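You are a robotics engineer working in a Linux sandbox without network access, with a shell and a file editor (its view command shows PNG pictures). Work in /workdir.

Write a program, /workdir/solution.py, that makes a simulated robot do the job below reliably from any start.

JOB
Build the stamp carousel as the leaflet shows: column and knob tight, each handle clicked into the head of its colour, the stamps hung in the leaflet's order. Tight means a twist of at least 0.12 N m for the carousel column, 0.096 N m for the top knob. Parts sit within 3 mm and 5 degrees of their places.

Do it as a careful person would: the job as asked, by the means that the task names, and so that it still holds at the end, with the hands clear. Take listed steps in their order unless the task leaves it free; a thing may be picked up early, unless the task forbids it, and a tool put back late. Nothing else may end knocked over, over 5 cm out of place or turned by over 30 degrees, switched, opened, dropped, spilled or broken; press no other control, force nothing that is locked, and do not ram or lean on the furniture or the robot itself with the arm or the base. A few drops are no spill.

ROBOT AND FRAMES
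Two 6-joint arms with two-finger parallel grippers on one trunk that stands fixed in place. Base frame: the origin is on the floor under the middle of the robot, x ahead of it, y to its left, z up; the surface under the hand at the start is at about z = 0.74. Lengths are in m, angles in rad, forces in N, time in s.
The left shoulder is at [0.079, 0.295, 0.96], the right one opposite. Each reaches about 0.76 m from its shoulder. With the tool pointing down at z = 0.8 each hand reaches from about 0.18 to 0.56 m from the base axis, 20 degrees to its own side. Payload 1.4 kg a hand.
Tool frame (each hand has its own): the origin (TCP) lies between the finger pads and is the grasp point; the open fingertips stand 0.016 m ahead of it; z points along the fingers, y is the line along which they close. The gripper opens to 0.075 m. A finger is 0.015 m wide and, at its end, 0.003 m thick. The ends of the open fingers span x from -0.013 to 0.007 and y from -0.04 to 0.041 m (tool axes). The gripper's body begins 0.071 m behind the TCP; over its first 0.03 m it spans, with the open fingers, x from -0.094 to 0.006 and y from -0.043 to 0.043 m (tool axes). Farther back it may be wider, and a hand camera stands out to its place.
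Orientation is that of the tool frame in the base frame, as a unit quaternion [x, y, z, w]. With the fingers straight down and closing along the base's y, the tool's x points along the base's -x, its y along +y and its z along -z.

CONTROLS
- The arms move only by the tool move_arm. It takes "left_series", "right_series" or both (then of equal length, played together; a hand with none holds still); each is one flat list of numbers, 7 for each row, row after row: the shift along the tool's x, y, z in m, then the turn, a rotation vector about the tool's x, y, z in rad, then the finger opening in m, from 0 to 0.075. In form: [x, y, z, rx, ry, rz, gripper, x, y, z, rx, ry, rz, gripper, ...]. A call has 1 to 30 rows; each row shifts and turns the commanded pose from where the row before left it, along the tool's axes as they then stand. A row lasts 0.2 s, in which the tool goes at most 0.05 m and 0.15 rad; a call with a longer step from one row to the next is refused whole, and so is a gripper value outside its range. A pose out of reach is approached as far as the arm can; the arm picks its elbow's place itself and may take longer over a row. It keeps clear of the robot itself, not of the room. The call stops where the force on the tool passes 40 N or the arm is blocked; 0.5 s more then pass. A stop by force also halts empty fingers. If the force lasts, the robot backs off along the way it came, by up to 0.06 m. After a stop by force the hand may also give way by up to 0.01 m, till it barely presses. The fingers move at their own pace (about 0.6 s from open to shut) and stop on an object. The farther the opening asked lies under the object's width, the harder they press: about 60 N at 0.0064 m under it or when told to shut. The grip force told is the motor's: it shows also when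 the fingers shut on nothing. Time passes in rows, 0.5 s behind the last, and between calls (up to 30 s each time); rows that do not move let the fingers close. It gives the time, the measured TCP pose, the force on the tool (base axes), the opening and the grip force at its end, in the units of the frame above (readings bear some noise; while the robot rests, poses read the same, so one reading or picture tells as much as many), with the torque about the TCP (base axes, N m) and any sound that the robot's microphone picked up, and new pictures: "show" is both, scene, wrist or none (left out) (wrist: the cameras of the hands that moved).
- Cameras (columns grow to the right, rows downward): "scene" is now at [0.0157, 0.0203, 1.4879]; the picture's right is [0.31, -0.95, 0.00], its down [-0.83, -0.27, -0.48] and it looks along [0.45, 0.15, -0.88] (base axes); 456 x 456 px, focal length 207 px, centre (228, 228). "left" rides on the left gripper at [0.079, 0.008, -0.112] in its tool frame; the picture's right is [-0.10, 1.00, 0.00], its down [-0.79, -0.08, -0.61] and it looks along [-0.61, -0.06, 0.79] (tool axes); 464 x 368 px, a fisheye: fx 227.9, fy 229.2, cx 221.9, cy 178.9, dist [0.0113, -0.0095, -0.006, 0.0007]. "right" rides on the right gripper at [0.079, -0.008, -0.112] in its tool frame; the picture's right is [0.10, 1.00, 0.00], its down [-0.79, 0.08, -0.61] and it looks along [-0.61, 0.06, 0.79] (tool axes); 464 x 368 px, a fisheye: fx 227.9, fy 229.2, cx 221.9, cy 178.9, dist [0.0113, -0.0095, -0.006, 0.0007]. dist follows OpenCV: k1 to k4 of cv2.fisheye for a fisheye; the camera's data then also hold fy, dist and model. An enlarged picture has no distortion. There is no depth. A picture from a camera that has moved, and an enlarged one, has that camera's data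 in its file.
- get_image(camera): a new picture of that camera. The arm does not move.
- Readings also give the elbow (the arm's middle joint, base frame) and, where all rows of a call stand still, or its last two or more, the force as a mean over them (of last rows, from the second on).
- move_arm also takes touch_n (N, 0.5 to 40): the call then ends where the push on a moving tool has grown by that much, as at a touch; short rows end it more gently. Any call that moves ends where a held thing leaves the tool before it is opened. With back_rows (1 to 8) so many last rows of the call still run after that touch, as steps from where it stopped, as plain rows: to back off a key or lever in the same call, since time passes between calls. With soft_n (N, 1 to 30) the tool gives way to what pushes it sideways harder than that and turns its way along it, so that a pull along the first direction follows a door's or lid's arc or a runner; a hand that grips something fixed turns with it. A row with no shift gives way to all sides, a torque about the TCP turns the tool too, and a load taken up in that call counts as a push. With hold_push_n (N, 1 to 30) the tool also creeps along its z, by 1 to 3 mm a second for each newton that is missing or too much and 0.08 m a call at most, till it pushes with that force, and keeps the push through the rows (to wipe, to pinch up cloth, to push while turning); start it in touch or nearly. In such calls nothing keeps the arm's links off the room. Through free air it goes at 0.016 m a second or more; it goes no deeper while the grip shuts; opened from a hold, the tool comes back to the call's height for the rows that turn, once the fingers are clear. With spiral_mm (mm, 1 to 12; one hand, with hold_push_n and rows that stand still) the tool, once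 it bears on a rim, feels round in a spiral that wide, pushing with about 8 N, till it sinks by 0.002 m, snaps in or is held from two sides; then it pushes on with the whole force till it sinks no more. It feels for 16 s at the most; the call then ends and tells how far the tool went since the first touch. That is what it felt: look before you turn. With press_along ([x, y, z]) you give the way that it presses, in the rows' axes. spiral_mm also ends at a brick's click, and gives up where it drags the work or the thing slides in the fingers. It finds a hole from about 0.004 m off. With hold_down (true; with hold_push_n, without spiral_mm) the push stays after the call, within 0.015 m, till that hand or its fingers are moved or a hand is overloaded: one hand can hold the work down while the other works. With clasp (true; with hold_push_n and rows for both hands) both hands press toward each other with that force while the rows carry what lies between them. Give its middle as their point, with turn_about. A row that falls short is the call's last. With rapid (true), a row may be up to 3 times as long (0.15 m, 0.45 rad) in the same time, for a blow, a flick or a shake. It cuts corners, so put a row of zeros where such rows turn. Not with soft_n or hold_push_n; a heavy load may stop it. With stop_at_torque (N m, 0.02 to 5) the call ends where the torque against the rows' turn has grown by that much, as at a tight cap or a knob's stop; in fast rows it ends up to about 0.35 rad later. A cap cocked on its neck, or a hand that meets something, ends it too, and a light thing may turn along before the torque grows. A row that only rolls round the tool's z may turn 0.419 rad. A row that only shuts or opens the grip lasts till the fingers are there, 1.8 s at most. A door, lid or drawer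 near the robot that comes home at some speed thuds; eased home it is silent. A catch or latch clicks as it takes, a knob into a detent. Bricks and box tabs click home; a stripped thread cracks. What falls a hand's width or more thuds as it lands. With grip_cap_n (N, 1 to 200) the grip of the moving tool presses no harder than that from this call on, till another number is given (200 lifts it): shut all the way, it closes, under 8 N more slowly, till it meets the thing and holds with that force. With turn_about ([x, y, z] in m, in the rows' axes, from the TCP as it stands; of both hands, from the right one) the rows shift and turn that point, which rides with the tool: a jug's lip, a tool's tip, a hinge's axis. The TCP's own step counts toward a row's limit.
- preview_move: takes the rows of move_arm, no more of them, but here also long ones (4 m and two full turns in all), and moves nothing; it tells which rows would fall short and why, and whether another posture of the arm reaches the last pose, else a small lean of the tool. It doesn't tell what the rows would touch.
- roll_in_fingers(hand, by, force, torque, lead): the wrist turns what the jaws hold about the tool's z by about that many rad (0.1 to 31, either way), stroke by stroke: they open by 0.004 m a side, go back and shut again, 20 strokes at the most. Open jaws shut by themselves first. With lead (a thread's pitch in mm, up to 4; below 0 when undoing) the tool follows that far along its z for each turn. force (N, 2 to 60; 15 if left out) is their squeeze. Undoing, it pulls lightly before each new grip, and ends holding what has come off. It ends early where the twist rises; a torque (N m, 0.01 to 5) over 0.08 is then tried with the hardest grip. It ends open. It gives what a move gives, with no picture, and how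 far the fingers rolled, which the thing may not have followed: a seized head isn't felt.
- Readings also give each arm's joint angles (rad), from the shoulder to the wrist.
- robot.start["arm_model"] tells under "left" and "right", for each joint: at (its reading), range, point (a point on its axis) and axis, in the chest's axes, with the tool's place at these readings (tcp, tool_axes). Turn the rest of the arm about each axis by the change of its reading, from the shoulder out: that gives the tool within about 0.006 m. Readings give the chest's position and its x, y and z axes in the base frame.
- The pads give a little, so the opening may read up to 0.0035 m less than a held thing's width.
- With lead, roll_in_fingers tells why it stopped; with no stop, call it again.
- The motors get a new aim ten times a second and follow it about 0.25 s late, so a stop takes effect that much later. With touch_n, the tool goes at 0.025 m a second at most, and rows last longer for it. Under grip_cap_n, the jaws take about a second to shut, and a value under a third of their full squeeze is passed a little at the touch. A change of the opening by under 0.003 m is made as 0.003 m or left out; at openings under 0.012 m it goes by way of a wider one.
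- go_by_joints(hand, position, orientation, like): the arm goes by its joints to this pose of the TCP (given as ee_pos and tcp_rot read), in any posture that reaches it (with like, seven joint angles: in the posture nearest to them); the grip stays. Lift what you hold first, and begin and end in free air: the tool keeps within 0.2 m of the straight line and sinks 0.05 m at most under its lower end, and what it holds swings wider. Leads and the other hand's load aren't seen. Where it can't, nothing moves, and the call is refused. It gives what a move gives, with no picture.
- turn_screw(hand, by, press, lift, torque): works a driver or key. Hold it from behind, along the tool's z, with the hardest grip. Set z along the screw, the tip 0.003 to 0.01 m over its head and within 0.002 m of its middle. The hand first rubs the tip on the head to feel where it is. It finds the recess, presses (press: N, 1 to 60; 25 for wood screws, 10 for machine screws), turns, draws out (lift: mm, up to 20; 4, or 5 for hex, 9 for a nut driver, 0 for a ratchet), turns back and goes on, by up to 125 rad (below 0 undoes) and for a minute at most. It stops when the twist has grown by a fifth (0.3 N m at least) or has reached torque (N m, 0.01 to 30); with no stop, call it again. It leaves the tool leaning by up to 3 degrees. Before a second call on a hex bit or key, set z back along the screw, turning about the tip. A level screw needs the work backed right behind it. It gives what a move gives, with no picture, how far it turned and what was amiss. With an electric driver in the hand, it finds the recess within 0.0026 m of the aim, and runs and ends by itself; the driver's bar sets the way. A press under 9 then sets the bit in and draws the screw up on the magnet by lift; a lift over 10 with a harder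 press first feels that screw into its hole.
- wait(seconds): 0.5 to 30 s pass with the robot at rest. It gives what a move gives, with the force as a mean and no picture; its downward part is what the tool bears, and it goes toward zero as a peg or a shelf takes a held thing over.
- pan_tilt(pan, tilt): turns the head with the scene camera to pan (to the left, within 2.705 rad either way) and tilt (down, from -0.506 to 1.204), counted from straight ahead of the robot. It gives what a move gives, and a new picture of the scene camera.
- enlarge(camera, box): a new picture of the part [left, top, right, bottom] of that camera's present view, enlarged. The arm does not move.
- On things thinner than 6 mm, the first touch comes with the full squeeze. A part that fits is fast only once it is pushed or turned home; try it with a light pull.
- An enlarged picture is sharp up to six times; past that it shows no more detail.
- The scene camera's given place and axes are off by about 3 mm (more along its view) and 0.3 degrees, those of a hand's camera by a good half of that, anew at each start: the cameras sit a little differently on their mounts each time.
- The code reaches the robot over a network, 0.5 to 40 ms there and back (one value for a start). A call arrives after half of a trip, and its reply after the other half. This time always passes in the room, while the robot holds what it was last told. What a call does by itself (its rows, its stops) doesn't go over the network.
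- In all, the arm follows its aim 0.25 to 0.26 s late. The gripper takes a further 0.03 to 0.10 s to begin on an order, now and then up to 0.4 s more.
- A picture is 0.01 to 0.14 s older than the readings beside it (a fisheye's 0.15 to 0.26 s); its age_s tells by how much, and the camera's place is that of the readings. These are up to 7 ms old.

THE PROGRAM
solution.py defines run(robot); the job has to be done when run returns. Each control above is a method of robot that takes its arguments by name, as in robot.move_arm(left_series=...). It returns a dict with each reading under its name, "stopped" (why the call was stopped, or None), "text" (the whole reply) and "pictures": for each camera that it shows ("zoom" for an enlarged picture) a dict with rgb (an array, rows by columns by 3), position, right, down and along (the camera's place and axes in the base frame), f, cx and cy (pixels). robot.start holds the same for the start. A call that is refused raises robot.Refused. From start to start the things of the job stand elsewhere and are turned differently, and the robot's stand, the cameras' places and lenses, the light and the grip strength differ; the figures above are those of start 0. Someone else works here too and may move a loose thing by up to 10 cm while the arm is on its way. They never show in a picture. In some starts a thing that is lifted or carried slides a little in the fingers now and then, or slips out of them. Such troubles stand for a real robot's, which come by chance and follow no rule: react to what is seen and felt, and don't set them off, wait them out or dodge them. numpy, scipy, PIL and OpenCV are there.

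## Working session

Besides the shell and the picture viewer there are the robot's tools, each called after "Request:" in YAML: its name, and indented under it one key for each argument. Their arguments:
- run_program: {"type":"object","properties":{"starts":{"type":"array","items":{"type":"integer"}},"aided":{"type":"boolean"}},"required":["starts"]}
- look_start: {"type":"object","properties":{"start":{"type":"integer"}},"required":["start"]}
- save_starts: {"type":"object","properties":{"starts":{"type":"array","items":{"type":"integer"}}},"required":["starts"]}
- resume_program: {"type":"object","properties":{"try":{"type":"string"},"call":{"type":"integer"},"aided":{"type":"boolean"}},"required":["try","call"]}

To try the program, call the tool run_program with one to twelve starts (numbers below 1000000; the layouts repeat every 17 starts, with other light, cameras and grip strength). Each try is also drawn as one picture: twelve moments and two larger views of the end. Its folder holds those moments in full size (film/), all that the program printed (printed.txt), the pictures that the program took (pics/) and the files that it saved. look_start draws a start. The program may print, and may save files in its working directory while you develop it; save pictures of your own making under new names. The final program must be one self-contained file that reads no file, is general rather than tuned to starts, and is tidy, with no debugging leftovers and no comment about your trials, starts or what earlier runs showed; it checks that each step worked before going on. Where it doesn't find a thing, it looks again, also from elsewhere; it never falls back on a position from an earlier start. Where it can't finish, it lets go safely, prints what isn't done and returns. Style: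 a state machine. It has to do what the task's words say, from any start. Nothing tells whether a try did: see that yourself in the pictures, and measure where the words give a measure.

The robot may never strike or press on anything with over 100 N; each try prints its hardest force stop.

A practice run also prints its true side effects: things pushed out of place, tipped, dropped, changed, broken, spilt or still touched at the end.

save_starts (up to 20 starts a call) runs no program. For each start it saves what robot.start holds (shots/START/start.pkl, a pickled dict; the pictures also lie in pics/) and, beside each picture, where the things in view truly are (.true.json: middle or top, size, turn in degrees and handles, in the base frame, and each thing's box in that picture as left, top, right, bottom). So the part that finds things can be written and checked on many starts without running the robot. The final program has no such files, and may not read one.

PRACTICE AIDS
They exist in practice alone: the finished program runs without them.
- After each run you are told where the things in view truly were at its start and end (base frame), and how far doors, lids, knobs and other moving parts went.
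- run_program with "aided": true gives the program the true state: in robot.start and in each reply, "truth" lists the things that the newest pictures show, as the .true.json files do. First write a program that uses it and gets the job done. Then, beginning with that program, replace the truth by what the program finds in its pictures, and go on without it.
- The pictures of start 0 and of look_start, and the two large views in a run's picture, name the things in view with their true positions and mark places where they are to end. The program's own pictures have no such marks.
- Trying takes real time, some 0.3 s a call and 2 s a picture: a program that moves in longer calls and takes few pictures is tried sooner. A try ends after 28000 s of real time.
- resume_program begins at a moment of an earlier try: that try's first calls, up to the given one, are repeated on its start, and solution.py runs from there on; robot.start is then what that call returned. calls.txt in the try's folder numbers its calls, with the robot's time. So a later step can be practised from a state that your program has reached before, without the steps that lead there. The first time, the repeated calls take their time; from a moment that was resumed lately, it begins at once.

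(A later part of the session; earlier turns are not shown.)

```bash
cd /workdir && sed -n 1,700p solution.py
```

```text
"""Builds the stamp carousel in the leaflet's order: column, wheel, collar, knob, and the stamps from red to purple.

The parts are found by laying their shapes on the head camera's pictures, and the arms are corrected against these parts
with the hand cameras. The state machine is the class Job at the end; it looks at the table again after every step."""

from collections import Counter
from contextlib import contextmanager, suppress
from enum import Enum
from functools import cache, cached_property

import cv2
import numpy as np
from scipy.spatial.transform import Rotation as Rot

TABLE = 0.74
UP = np.array([0.0, 0.0, 1.0])


# ---------------------------------------------------------------- geometry

def norm(v):
    return np.linalg.norm(v, axis=-1)


def unit(v):
    v = np.asarray(v, float)
    return v / np.maximum(norm(v), 1e-12)[..., None]


def flat(v):
    return np.asarray(v, float) * [1, 1, 0]


def bearing(angle):
    return np.stack([np.cos(angle), np.sin(angle), 0 * np.asarray(angle, float)], -1)


def rot(v):
    return Rot.from_rotvec(v).as_matrix()


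def rotvec(R):
    return Rot.from_matrix(R).as_rotvec()


def pose(R=np.eye(3), p=(0, 0, 0)):
    R, p = np.asarray(R), np.asarray(p)
    T = np.zeros(np.broadcast_shapes(R.shape[:-2], p.shape[:-1]) + (4, 4))
    T[..., :3, :3], T[..., :3, 3], T[..., 3, 3] = R, p, 1
    return T


def inv(T):
    R = np.swapaxes(T[..., :3, :3], -1, -2)
    return pose(R, -(R @ T[..., :3, 3:])[..., 0])


def carry(T, P):
    return np.asarray(P) @ T[:3, :3].T + T[:3, 3]


def shifted(T, by):
    return pose(p=by) @ T


def moved(T, twist, about):
    """T after a shift (twist[:3]) and a turn (twist[3:]) about a point."""
    R = rot(twist[3:])
    return pose(R, about + twist[:3] - R @ about) @ T


def turned(T, turn, about):
    return moved(T, np.r_[0, 0, 0, turn], about)


def swing(a, b):
    """The least turn that takes direction a to direction b."""
    axis = np.cross(a, b)
    return unit(axis) * np.arctan2(norm(axis), a @ b)


def best_first(entries):
    return sorted([entry for entry in entries if entry[0] > -np.inf], key=lambda entry: -entry[0])


def beside(P, a, b):
    """How far points are from the stretch between a and b, seen from above."""
    P, way = flat(P - a), flat(b - a)
    return norm(P - np.clip(P @ way / max(way @ way, 1e-9), 0, 1)[..., None] * way)


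def slant(T):
    return np.arccos(np.clip(T[2, 2], -1, 1))


def slide(A, B, about=(0, 0, 0), step=0.01):
    """Poses from A to B, with a point (in their own frame) on a straight line."""
    turn = rotvec(B[:3, :3] @ A[:3, :3].T)
    p, q = carry(A, about), carry(B, about)
    count = int(max(norm(q - p) / step, norm(turn) / (8 * step))) + 1
    return np.array([moved(A, np.r_[q - p, turn] * t, p) for t in np.arange(1, count + 1) / count])


# ---------------------------------------------------------------- kinematics

SHOULDER = {'left': np.array([0.06, 0.3, 0.96]), 'right': np.array([0.06, -0.3, 0.96])}
UPPER, FORE, FORE_BEND = 0.264, np.hypot(0.245, 0.06), np.arctan2(0.06, 0.245)
WRIST, HAND = 0.074, np.array([0.044, 0.0, 0.1663])
LOWEST = np.array([-2.5, -1.536, 0.42, -1.536, -1.536, -2.059])
HIGHEST = np.array([2.5, 2.059, 3.054, 1.536, 1.536, 2.059])


def chain(side, a):
    """Tool pose, and a point and the axis of each joint, for joint angles of shape (..., 6)."""
    a = np.asarray(a, float)
    out, across = bearing(a[..., 0]), bearing(a[..., 0] + np.pi / 2)
    a2, a3, a4, a5, a6 = (a[..., j, None] for j in range(1, 6))

    def ray(angle):
        return np.sin(angle) * out + np.cos(angle) * UP

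    shoulder = SHOULDER[side] + 0.02 * out
    elbow = shoulder + UPPER * ray(a2)
    wrist = elbow + FORE * ray(a2 + a3 - FORE_BEND)
    u, k = ray(a2 + a3 + a4), ray(a2 + a3 + a4 - np.pi / 2)
    centre = wrist + WRIST * u
    z = np.cos(a5) * u + np.sin(a5) * across
    x = -np.cos(a6) * k - np.sin(a6) * (np.cos(a5) * across - np.sin(a5) * u)
    R = np.stack([x, np.cross(z, x), z], -1)
    points = np.stack([SHOULDER[side] + 0 * out, shoulder, elbow, wrist, centre, centre], -2)
    return pose(R, centre + R @ HAND), points, np.stack([UP + 0 * out, across, across, across, k, -z], -2)


def jacobian(side, a, point=None):
    T, points, axes = chain(side, a)
    return np.vstack([np.cross(axes, (T[:3, 3] if point is None else point) - points).T, axes.T])


def inverse_chain(side, T):
    """Elbow-up joint angles for tool poses of shape (..., 4, 4); NaN where out of reach."""
    x, z = T[..., :3, 0], T[..., :3, 2]
    d = T[..., :3, 3] - T[..., :3, :3] @ HAND - SHOULDER[side]
    a1 = np.arctan2(d[..., 1], d[..., 0])
    out, across = bearing(a1), bearing(a1 + np.pi / 2)
    a5 = np.arcsin(np.clip((z * across).sum(-1), -1, 1))
    pitch = np.arctan2((z * out).sum(-1), z[..., 2]) % (2 * np.pi)
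    s, c = np.sin(pitch), np.cos(pitch)
    r, h = (d * out).sum(-1) - 0.02 - WRIST * s, d[..., 2] - WRIST * c
    cosine = (r * r + h * h - UPPER ** 2 - FORE ** 2) / (2 * UPPER * FORE)
    bend = np.arccos(np.where(np.abs(cosine) <= 1, cosine, np.nan))
    a2 = np.arctan2(r, h) - np.arctan2(FORE * np.sin(bend), UPPER + FORE * cosine)
    xo, xa, xu = (x * out).sum(-1), (x * across).sum(-1), x[..., 2]
    a6 = np.arctan2(np.sin(a5) * (s * xo + c * xu) - np.cos(a5) * xa, c * xo - s * xu)
    return np.stack([a1, a2, bend + FORE_BEND, pitch - a2 - bend - FORE_BEND, a5, a6], -1)


def gravity_load(side, a):
    """Rough torque of the arm's own weight at each joint."""
    T, p, axes = chain(side, a)
    centres = np.array([(p[1] + p[2]) / 2, (p[2] + p[3]) / 2, (p[3] + p[4]) / 2, p[4], carry(T, [-0.04, 0, -0.08])])
    beyond = np.array([1.3, 1.0, 0.45, 0.35, 0.7]) * 9.81 * (np.arange(1, 6) >= np.arange(6)[:, None])
    return (np.cross(beyond @ centres - beyond.sum(1)[:, None] * p, -UP) * axes).sum(1)


def read_joints(side, reply):
    """Motor angles, sharpened by the finer readings of the tool and the elbow."""
    s, q = (1 if side == 'right' else -1), reply[side + '_joint angles']
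    q = np.array([s * q[0], q[1], q[3], q[4], s * (np.pi / 2 - q[5]), -s * q[6]])
    T, points, axes = chain(side, q)
    J, elbow = jacobian(side, q), np.zeros((3, 6))
    elbow[:, :2] = np.cross(axes[:2], points[2] - points[:2]).T
    turn = rotvec(Rot.from_quat(reply[side + '_tcp_rot']).as_matrix() @ T[:3, :3].T)
    A = np.vstack([7 * J[:3], J[3:], 7 * elbow, np.eye(6)])
    b = np.r_[7 * (reply[side + '_ee_pos'] - T[:3, 3]), turn, 7 * (reply[side + '_elbow'] - points[2]), np.zeros(6)]
    return q + np.linalg.lstsq(A, b, rcond=None)[0]


def camera_mount(side):
    s = 1 if side == 'left' else -1
    right, along = unit([-0.0975 * s, 0.9952, 0]), np.array([-0.6094, -0.0597 * s, 0.7906])
    along = unit(along - right * (right @ along))
    return pose(np.column_stack([right, np.cross(along, right), along]), [0.079, 0.0077 * s, -0.1127])


def tool_axes(heading, lean=0.0):
    """Tool pointing down, its camera on the side away from the heading, its tip leaning to the heading."""
    heading, lean = np.broadcast_arrays(np.asarray(heading, float), np.asarray(lean, float))
    y = bearing(heading + np.pi / 2)
    z = np.sin(lean)[..., None] * bearing(heading) - np.cos(lean)[..., None] * UP
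    return np.stack([np.cross(y, z), y, z], -1)


# Slices through a finger: z, x of its front and back edge, y of its inner and outer face.
FINGER = np.array([(16, 4, -6, 0, 2.5), (5, 5, -12, 0, 4.5), (-10, 5, -21, 0, 8), (-33, 6, -49, 1, 19),
                   (-50, 6, -84, 2, 27), (-62, 6, -97, 2, 29)]) / 1000


def hand_blocks(opening):
    """The hand as convex blocks of corner points, in the tool frame."""
    blocks = [np.array([(x, y, z) for x in (0.006, -0.097) for y in (-0.055, 0.055) for z in (-0.06, -0.085)])]
    for s in (1, -1):
        rings = [[(x, s * (opening / 2 + y), z) for x in (x0, x1) for y in (y0, y1)] for z, x0, x1, y0, y1 in FINGER]
        blocks += [np.array(a + b) for a, b in zip(rings, rings[1:])]
    return blocks


# ---------------------------------------------------------------- shapes of the parts

def strokes(lines, step):
    """Points and tangents along straight lines given by their ends."""
    P, D = [np.zeros((0, 3))], [np.zeros((0, 3))]
    for a, b in np.asarray(lines, float):
        count = int(np.clip(norm(b - a) / step, 0, 40))
        P.append(a + (b - a) * ((np.arange(count) + 0.5) / max(count, 1))[:, None])
        D.append(np.tile(unit(b - a), (count, 1)))
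    return np.vstack(P), np.vstack(D)


class Round:
    """A solid of revolution about z. Its outline runs from bottom to top; all sizes are given in mm.

    rims are the mouths of holes (facing up or down) and steps, bulb is the height of its thickest place, tilts are the ways it can rest."""

    CELL, ROOM = 0.0005, 0.04

    def __init__(self, outline, rims=(), bulb=0, tilts=(0,)):
        self.outline = np.array(outline, float) / 1000
        self.rims = np.array(rims, float).reshape(-1, 3) / [1000, 1000, 1]
        self.bulb, self.tilts = bulb / 1000 * UP, np.radians(tilts)
        self.length, self.radius = self.outline[-1, 1], self.outline[:, 0].max()
        self.middle, self.size = UP * self.length / 2, np.hypot(self.radius, self.length / 2)
        self.ends = np.array([0 * UP, self.length * UP])
        step = np.diff(self.outline, axis=0)
        self.sides, self.normals = norm(step), unit(np.c_[step[:, 1], -step[:, 0]])
        self.levels = self.outline[:, 1] + np.arange(len(self.outline)) * 1e-9
        cells = np.stack(np.meshgrid(np.arange(0, self.radius + self.ROOM, self.CELL),
                                     np.arange(-self.ROOM, self.length + self.ROOM, self.CELL), indexing='ij'), -1)
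        off = cells[:, :, None] - self.outline[:-1]
        off -= step * np.clip((off * step).sum(-1) / self.sides ** 2, 0, 1)[..., None]
        self.field = norm(off).min(-1) * np.where(cells[..., 0] < self.radius_at(cells[..., 1]), -1, 1)

    def radius_at(self, z):
        return np.interp(z, self.levels, self.outline[:, 0], left=-1, right=-1)

    def distance(self, P):
        cell = np.stack([np.hypot(P[..., 0], P[..., 1]), P[..., 2] + self.ROOM], -1) / self.CELL
        kept = np.clip(cell, 0, np.array(self.field.shape) - 1)
        index = kept.round().astype(int)
        return self.field[index[..., 0], index[..., 1]] + norm(cell - kept) * self.CELL * 0.8

    def resting(self, tilt, yaw, floor=TABLE):
        """Its pose at rest with the bulb over the origin; yaw is the way that its bottom end points."""
        T = pose(rot(UP * yaw) @ rot([0, -tilt, 0]))
        return shifted(T, UP * (floor - self.lowest(T)) - flat(carry(T, self.bulb)))

    def laid(self, T):
        """The pose of rest on the table that it sinks to from T."""
        tilt, axis = self.tilts[np.abs(self.tilts - slant(T)).argmin()], T[:3, 2]
        T = turned(T, swing(axis, np.sin(tilt) * unit(flat(axis)) + np.cos(tilt) * UP), carry(T, self.bulb))
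        return shifted(T, (TABLE - self.lowest(T)) * UP)

    def leans(self, T):
        """Whether it is tilted in a way in which it can't rest by itself."""
        return np.abs(np.r_[0, self.tilts] - slant(T)).min() > 0.07

    def lowest(self, T):
        r, z = self.outline.T
        return T[2, 3] + np.min(z * T[2, 2] - r * np.hypot(T[2, 0], T[2, 1]))

    def blocks(self):
        """Convex blocks of corner points that make up the solid."""
        ring = bearing(np.linspace(0, 2 * np.pi, 32, endpoint=False))
        rings = [r * ring + z * UP for r, z in self.outline[1:-1]]
        return [np.vstack(pair) for pair in zip(rings, rings[1:])]

    @cached_property
    def skin(self):
        step = 0.012
        P = strokes([(r0 * bearing(0) + z0 * UP, r1 * bearing(0) + z1 * UP)
                     for (r0, z0), (r1, z1) in zip(self.outline, self.outline[1:])], step)[0][:, ::2]
        return np.vstack([r * bearing(np.linspace(0, 2 * np.pi, int(4 + 3 * r / step) * 2, endpoint=False)) + z * UP
                          for r, z in np.vstack([P, self.outline[1:-1]])])

    def hides(self, P, eye, margin=0.0):
        """Whether the solid lies between the eye and each point (own frame)."""
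        way = unit(eye - P)
        nearest = ((self.middle - P) * way).sum(1)
        lo, hi = np.maximum(nearest - self.size, 0.0008), np.minimum(nearest + self.size, norm(eye - P))
        tried = (hi > lo) & (norm(P + nearest[:, None] * way - self.middle) < self.size + margin)
        t = lo[tried, None] + (hi - lo)[tried, None] * np.linspace(0, 1, 64) ** 1.5
        Q = P[tried, None] + t[..., None] * way[tried, None]
        tried[tried] = (np.hypot(Q[..., 0], Q[..., 1]) < self.radius_at(Q[..., 2]) + margin).any(1)
        return tried

    def edges(self, eye, step):
        """Points and tangents of the edges seen from the eye (own frame); the solid lies to their right."""
        P, D = [], []
        er, ea = np.hypot(eye[0], eye[1]), np.arctan2(eye[1], eye[0])

        def circle(r):
            return ea + np.linspace(0, 2 * np.pi, int(np.clip(2 * np.pi * r / step, 12, 140)), endpoint=False)

        def add(r, z, a, out, upright=False):
            P.append(np.c_[r * np.cos(a), r * np.sin(a), z + 0 * a])
            along = out[0] * UP - out[1] * bearing(a) if upright else bearing(a + np.pi / 2)
            D.append(along * np.sign((np.cross(along, out[0] * bearing(a) + out[1] * UP) * (eye - P[-1])).sum(1))[:, None])

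        for i, (r, z) in enumerate(self.outline[1:-1], 1):
            n0, n1 = self.normals[i - 1], self.normals[i]
            a = circle(r)
            w0, w1 = ((n[0] * (er * np.cos(a - ea) - r) + n[1] * (eye[2] - z)) * side / norm(eye)
                      for n, side in zip((n0, n1), self.sides[i - 1:]))
            if n0[0] * n1[1] - n0[1] * n1[0] > 0:
                add(r, z, a[(w0 * w1 < 0) | (np.minimum(w0, w1) > step) & (n0 @ n1 < 0.35)], n0 + n1)
        for i, n in enumerate(self.normals):
            (r0, z0), (r1, z1) = self.outline[i:i + 2]
            c = (r0 - n[1] * (eye[2] - z0) / n[0]) / max(er, 1e-9) if n[0] > 0.05 else 2
            count = int(self.sides[i] / step * np.hypot(er, 1e-9) / norm(eye))
            if abs(c) < 1 and count:
                t = (np.arange(count) + 0.5) / count
                for side in (1, -1):
                    add(r0 + t * (r1 - r0), z0 + t * (z1 - z0), ea + side * np.arccos(c) + 0 * t, n, True)
        for r, z, facing in self.rims:
            if not facing or (eye[2] - z) * facing > 0.15 * er:
                add(r, z, circle(r), (-1, 0) if facing else (0, 1))
        P, D = np.vstack(P), np.vstack(D)
        seen = ~self.hides(P, eye, -0.0001)
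        return P[seen], D[seen]


class Wheel(Round):
    """The disc with its hub and its six slots, the first of them along x."""

    SLOT = np.array([(79.5, -9.5, 0), (76, -6.2, 0), (52, -6.2, 0), (52, 6.2, 0), (76, 6.2, 0), (79.5, 9.5, 0)]) / 1000
    THICK = 0.004

    def edges(self, eye, step):
        P, D = super().edges(eye, step)
        keep = (np.hypot(P[:, 0], P[:, 1]) < 0.07) | (np.cos(6 * np.arctan2(P[:, 1], P[:, 0])) < 0.7)
< truncated lines 340-399 >
...34)])
WHEEL = Wheel([(0, 0), (80, 0), (80, 4), (14, 4), (14, 24), (0, 24)], [(5.5, 24, 1)])
CAROUSEL = Round([(0, 0), (56, 0), (56, 67), (75, 67), (81, 117), (73, 147), (15, 158), (0, 158)])
BLOCK = Slab((110, 180, 16), [(x, y, 4.5, 4.5) for x in (31, -31) for y in (65, 0, -65)])
LEAFLET = Slab((300, 422, 2), [(68, 164, 22, 36), (-106, -119.5, 34, 34)])
LEAFLET_LEAN = 0.534

# The heights on a head at which a handle is clear of it, meets it and is home.
PEG_CLEAR, PEG_MEETS, PEG_HOME = 0.031, 0.0237, 0.0137


# ---------------------------------------------------------------- seeing

GAMMA = 1.5


class View:
    """A picture with its camera; T is the camera's pose (x right, y down, z along)."""

    CONTRAST = np.float32([[0.58, 1.1, 0.6], [0.58, -1.1, 0.6], [0.58, 0, -1.2]]) / GAMMA

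    def __init__(self, picture, T=None):
        self.rgb = picture['rgb']
        axes = np.column_stack([picture['right'], picture['down'], picture['along']])
        self.told = pose(Rot.from_matrix(axes).as_matrix(), picture['position'])
        self.T = self.told if T is None else T
        self.f = np.array([picture['f'], picture.get('fy', picture['f'])])
        self.c = np.array([picture['cx'], picture['cy']]) - 0.5
        self.dist = picture['dist'] if picture.get('model') == 'fisheye' else None
        self.size = np.array(self.rgb.shape[1::-1])
        self.light = cv2.GaussianBlur((self.rgb.astype(np.float32) + 25) ** GAMMA, (0, 0), 0.8)
        self.blind = np.zeros(self.rgb.shape[:2], bool)

    def project(self, P):
        d = (np.asarray(P) - self.T[:3, 3]) @ self.T[:3, :3]
        if self.dist is None:
            return self.c + self.f * d[..., :2] / np.maximum(d[..., 2:], 1e-4)
        r = np.linalg.norm(d[..., :2], axis=-1, keepdims=True) + 1e-12
        t = np.arctan2(r, d[..., 2:])
        return self.c + self.f * d[..., :2] / r * t * np.polyval([*self.dist[::-1], 1], np.minimum(t, 1.5) ** 2)

    def ray(self, uv):
        m = (np.asarray(uv, float) - self.c) / self.f
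        if self.dist is None:
            d = np.concatenate([m, np.ones_like(m[..., :1])], -1)
        else:
            t = r = np.linalg.norm(m, axis=-1, keepdims=True) + 1e-12
            for _ in range(5):
                t = r / np.polyval([*self.dist[::-1], 1], t * t)
            d = np.concatenate([m / r * np.sin(t), np.cos(t)], -1)
        return d / np.linalg.norm(d, axis=-1, keepdims=True) @ self.T[:3, :3].T

    def at_height(self, uv, z):
        d = self.ray(uv)
        return self.T[:3, 3] + d * ((z - self.T[2, 3]) / d[..., 2:])

    def shows(self, uv, border=2):
        ok = np.all((uv >= border) & (uv < self.size - 1 - border), axis=-1)
        ij = np.clip(np.nan_to_num(uv), 0, self.size - 1).round().astype(int)
        return ok & ~self.blind[ij[..., 1], ij[..., 0]]

    def cover(self, blocks, T):
        """The pixels that convex blocks cover, as a window of the picture and a mask in it."""
        if self.dist is not None:
            blocks = [np.concatenate([(b[:, None] * t + b * (1 - t)).reshape(-1, 3) for t in (0.5, 0.25)])
                      if len(b) == 8 else b for b in blocks]
        corners = [np.clip(self.project(carry(T, block)), -3000, 3000) for block in blocks]
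        low = np.clip(np.vstack(corners).min(0) - 8, 0, self.size - 1).astype(int)
        high = np.clip(np.vstack(corners).max(0) + 9, low + 1, self.size).astype(int)
        mask = np.zeros((high - low)[::-1], np.uint8)
        for uv in corners:
            cv2.fillConvexPoly(mask, cv2.convexHull((16 * (uv - low)).astype(np.int32)), 1, shift=4)
        return np.s_[low[1]:high[1], low[0]:high[0]], mask

    def mask(self, blocks, T, rim=2):
        window, mask = self.cover(blocks, T)
        self.blind[window] |= grown(mask, rim)

    def mask_hand(self, tool, opening):
        self.mask(hand_blocks(opening), tool, int(1.5 + 0.008 * self.f[0]))
        if self.dist is not None:
            self.blind[int(self.c[1] + 0.45 * self.f[1]):] = True

    def sample(self, uv):
        uv = uv.astype(np.float32)
        return cv2.remap(self.light, uv[..., 0], uv[..., 1], cv2.INTER_LINEAR, borderMode=cv2.BORDER_REPLICATE)

    @cached_property
    def slopes(self):
        """For twelve directions, how much of an edge runs across each, and how much the light rises along it."""
        tones = np.log(self.light) @ self.CONTRAST
        gx, gy = cv2.Sobel(tones, -1, 1, 0) / 8, cv2.Sobel(tones, -1, 0, 1) / 8
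        xx, xy, yy = (gx * gx).sum(2), (gx * gy).sum(2), (gy * gy).sum(2)
        angle, size = 0.5 * np.arctan2(2 * xy, xx - yy), np.sqrt(xx + yy)
        size = np.maximum(size - cv2.GaussianBlur(size, (0, 0), 1.5), 0)
        size = size / (size + 0.006) * ~self.blind
        maps = np.empty((12, 2, *size.shape), np.float32)
        for layers, way in zip(maps, np.arange(12, dtype=np.float32) * np.pi / 12):
            edge = size * np.cos(2 * (angle - way)).clip(-0.5, 1) ** 3
            rise = edge.clip(0) * np.sign(gx[..., 0] * np.cos(way) + gy[..., 0] * np.sin(way))
            layers[:] = [cv2.GaussianBlur(layer, (0, 0), 1.1) for layer in (edge, rise)]
        return maps

    def matches(self, uv, normal, low, high):
        """How well edge points match at every second shift from low to high."""
        total = np.zeros(((high - low) // 2 + 1)[::-1], np.float32)
        for corner, way in zip(uv.round().astype(int) + low, ways(normal) % 12):
            skip = np.maximum(0, (1 - corner) // 2)
            u, v = corner + 2 * skip
            target = total[skip[1]:, skip[0]:]
            edge = self.slopes[way, 0, v:v + 2 * target.shape[0]:2, u:u + 2 * target.shape[1]:2]
            target[:edge.shape[0], :edge.shape[1]] += edge
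        return total / max(len(uv), 1)

    def match(self, shape, T, shifts, others=()):
        """How well the shape's edges match at each shift in space.

        The shiny column is known best by its steps and by the shade along its sides."""
        P, uv, normal = contour(self, shape, T, others, 3.0)
        u, v = np.clip(self.project(P + shifts[:, None]).round().astype(int), 0, self.size - 1).transpose(2, 0, 1)
        way = ways(normal)
        edge = self.slopes[way % 12, 0, v, u]
        if shape is not COLUMN:
            return edge.sum(1) / max(len(P), 20)
        step = np.abs(normal @ unit(np.subtract(*self.project(carry(T, [0.1 * UP, 0 * UP]))))) > 0.5
        side = edge + np.where(way < 12, -0.35, 0.35) * self.slopes[way % 12, 1, v, u]
        return (2 * edge[:, step].sum(1) / max(step.sum(), 20) + side[:, ~step].sum(1) / max((~step).sum(), 20)) / 3

    def agreement(self, shape, T, others=()):
        """The share of the shape's edge points at which the picture has an edge that runs the same way."""
        _, uv, normal = contour(self, shape, T, others, 3.0)
        if not len(uv):
            return 0.0
        offset, strength = find_edges(self, uv, normal, 2)
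        at, aside = uv + offset[:, None] * normal, np.c_[normal[:, 1], -normal[:, 0]]
        cross = norm(np.diff(np.log(self.sample(np.stack([at - aside, at + aside], 1))), axis=1) @ self.CONTRAST)[:, 0] / 2
        good = np.clip((strength - 2 * cross) / 0.012, 0, 1) * np.exp(-0.5 * (offset / 1.2) ** 2)
        return good.sum() / max(len(uv), 12)


def ways(normal):
    return np.round(np.arctan2(normal[:, 1], normal[:, 0]) / np.pi * 12).astype(int) % 24


def grown(mask, by):
    return cv2.dilate(mask.astype(np.uint8), cv2.getStructuringElement(cv2.MORPH_ELLIPSE, (2 * by + 1,) * 2)) > 0


def peaks(values, apart, count):
    """The pixels of the highest values that lie apart, with these values."""
    values, found = values.copy(), []
    for _ in range(count):
        _, best, _, at = cv2.minMaxLoc(values)
        found.append((np.array(at), best))
        cv2.circle(values, at, apart, -1, -1)
    return found


def contour(view, shape, T, others=(), spacing=4.0, whole=False):
    """The shape's visible edge points in space, their pixels and their normals in the picture."""
    eye = carry(inv(T), view.T[:3, 3])
    P, D = shape.edges(eye, spacing * norm(eye) / view.f[0])
    P, D = carry(T, P), D @ T[:3, :3].T
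    keep = view.shows(view.project(P)) | whole
    for other, To in others:
        if To is not T and keep.any():
            back = inv(To)
            keep[keep] = ~other.hides(carry(back, P[keep]), carry(back, view.T[:3, 3]), 0.0005)
    P, uv = P[keep], view.project(P[keep])
    along = unit(view.project(P + 1e-4 * D[keep]) - uv)
    return P, uv, np.c_[along[:, 1], -along[:, 0]]


def contours(view, items, others=(), spacing=4.0):
    found = [contour(view, shape, T, [*others, *items], spacing) for shape, T in items]
    return [np.concatenate(x) for x in zip(*found)]


def search(views, shape, T, reach, turns=(0,), others=(), step=0.0012):
    """The best match of the shape's edges among level shifts and turns of T, and its pose."""
    span = np.arange(-int(reach / step), int(reach / step) + 1) * step
    shifts = np.stack(np.meshgrid(span, span, [0]), -1).reshape(-1, 3)
    found = []
    for turn in turns if np.sin(slant(T)) > 0.1 or type(shape) is not Round else (0,):
        tried = turned(T, UP * turn, carry(T, shape.bulb))
        match = np.mean([view.match(shape, tried, shifts, others) for view in views], 0)
        found.append((match.max(), shifted(tried, shifts[match.argmax()])))
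    return max(found, key=lambda entry: entry[0])


def find_edges(view, uv, normal, reach):
    """How far along its normal each point lies from the best edge, and that edge's strength."""
    s = np.arange(-reach - 2, reach + 2.01, 0.5)
    line = uv[:, None] + s[None, :, None] * normal[:, None]
    aside = np.c_[normal[:, 1], -normal[:, 0]][:, None]
    light = sum(view.sample(line + k * aside) for k in (-1.2, 0, 1.2))
    tones = light / light.mean(1, keepdims=True) @ view.CONTRAST
    slope = np.linalg.norm(tones[:, 4:] - tones[:, :-4], axis=2) / 2
    s = s[2:-2]
    slope *= view.shows(line[:, 2:-2], 1)
    mid = slope[:, 1:-1]
    peak = (mid >= slope[:, :-2]) & (mid > slope[:, 2:])
    merit = peak * np.sqrt(mid) * np.exp(-0.5 * (s[1:-1] / (0.8 * reach)) ** 2)
    k, rows = merit.argmax(1) + 1, np.arange(len(uv))
    a, b, c = slope[rows, k - 1], slope[rows, k], slope[rows, k + 1]
    return s[k] + 0.25 * np.clip((c - a) / np.maximum(2 * b - a - c, 1e-9), -1, 1), b * (merit.max(1) > 0)


def edge_rows(view, P, uv, normal, about, reach):
    """Weighted least-squares rows that tie a twist of the points to the edges found."""
    offset, strength = find_edges(view, uv, normal, reach)
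    g = np.stack([np.einsum('ij,ij->i', view.project(P + 1e-5 * e) - uv, normal) / 1e-5 for e in np.eye(3)], 1)
    return np.c_[g, np.cross(P - about, g)], offset, np.clip((strength - 0.008) / 0.04, 0, 1)


def solve_robust(J, offset, weight, info, pull, scale):
    x = np.zeros(J.shape[1])
    for k in range(5):
        w = weight / (1 + ((offset - J @ x) / (scale * (2.5, 1.5, 1, 1, 1)[k])) ** 2) ** 2 / (3 * scale) ** 2
        H = J.T @ (w[:, None] * J)
        x = np.linalg.solve(H + info, J.T @ (w * offset) + info @ pull)
    return x, H


def fit(views, items, about, sigma, others=(), reaches=(8, 5, 3, 2), frame=np.eye(3), M=np.eye(4)):
    """The rigid motion, with spread sigma about a point, that lays the items' edges on the pictures', sought from M on.

    Also gives the share of edge points that were found, and how firmly they fix the motion."""
    B = np.kron(np.eye(2), frame)
    info = B @ np.diag(1 / np.square(sigma)) @ B.T
    support, H = 0.0, np.zeros((6, 6))
    for reach in reaches:
        centre = carry(M, about)
        seen = [(view, contours(view, [(shape, M @ T) for shape, T in items], others)) for view in views]
        rows = [edge_rows(view, *edges, centre, reach) for view, edges in seen if len(edges[0])]
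        if not rows:
            return M, 0.0, H
        J, offset, weight = (np.concatenate(x) for x in zip(*rows))
        x, H = solve_robust(J, offset, weight, info, -np.r_[centre - about, rotvec(M[:3, :3])], max(0.6, reach / 4))
        M = moved(M, x, centre)
        support = np.sum((weight > 0.15) & (np.abs(offset - J @ x) < 1.2)) / max(len(J), 12)
    return M, support, H


def locate(view, items, others, reach):
    """How well and how firmly the things in a picture fix its camera's pose, and that pose.

    The given pose may be off by reach pixels; by a few only if that is 0."""
    def turn_to(roll):
        view.T = given @ pose(rot(UP * roll))
        _, uv, normal = contours(view, items, others)
        near = np.array([reach, reach])
        spot, match = peaks(view.matches(uv, normal, -near, near), 1, 1)[0]
        if not len(uv):
            return 0.0, given
        return match, turned(view.T, swing(view.ray(uv.mean(0) + 2 * spot - near), view.ray(uv.mean(0))), view.T[:3, 3])

    given, found = view.T, []
    starts = best_first([turn_to(roll) for roll in np.linspace(-0.003, 0.003, 1 + reach // 10 * 2) * reach])[:3] if reach else [(1, given)]
    view.T, sigma = given, np.repeat([0.002, 0.008], 3) * (1 + reach / 7)
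    for _, start in starts:
        M, support, H = fit([view], items, given[:3, 3], sigma, others, (12, 10, 8, 5, 3, 2, 2) if reach > 12 else (6, 4, 3, 2, 2),
                            M=given @ inv(start))
        found.append((support, 9 * H, inv(M) @ given))
    return best_first(found)[0]


# ---------------------------------------------------------------- finding the parts

ORDER = ('red', 'orange', 'yellow', 'green', 'blue', 'purple')
SMALL = 0.045

# The ranges of hue, saturation and brightness, all against the grey of the table.
PAINT = {'red': (-14, 9, 0.35, 1, 0, 9), 'orange': (10, 26, 0.48, 1, 0, 9), 'yellow': (36, 62, 0.45, 1, 0, 9),
         'green': (105, 165, 0.28, 1, 0, 9), 'blue': (205, 230, 0.42, 1, 0, 9), 'purple': (240, 290, 0.26, 1, 0, 9),
         'brass': (33, 56, 0.4, 1, 0, 9), 'wood': (23, 38, 0.22, 0.53, 0, 9), 'black': (-60, 300, 0, 0.35, 0, 0.55),
         'grey': (-60, 300, 0, 0.35, 0, 0.82), 'steel': (-60, 300, 0, 0.3, 0.5, 9), 'paper': (-60, 300, 0, 1, 0, 9)}


class Part:
    """A thing on the table: its pose (None while unknown), and whether it belongs to the carousel yet."""

    def __init__(self, name, shape, colour, T=None):
        self.name, self.shape, self.colour = name, shape, colour
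        self.T, self.built, self.misses = T, shape is FOOT, []

    @property
    def item(self):
        return self.shape, self.T

    @property
    def place(self):
        return carry(self.T, self.shape.bulb)

    def trust(self, T):
        """Less than 1 for a pose at which the hand's camera has looked for the part in vain."""
        return 0.7 ** sum(apart(self.shape, T, missed) < 0.005 for missed in self.misses)


def apart(shape, A, B):
    """How far a part is in one pose from where it is in another."""
    return norm(carry(A, shape.ends) - carry(B, shape.ends)).max()
```

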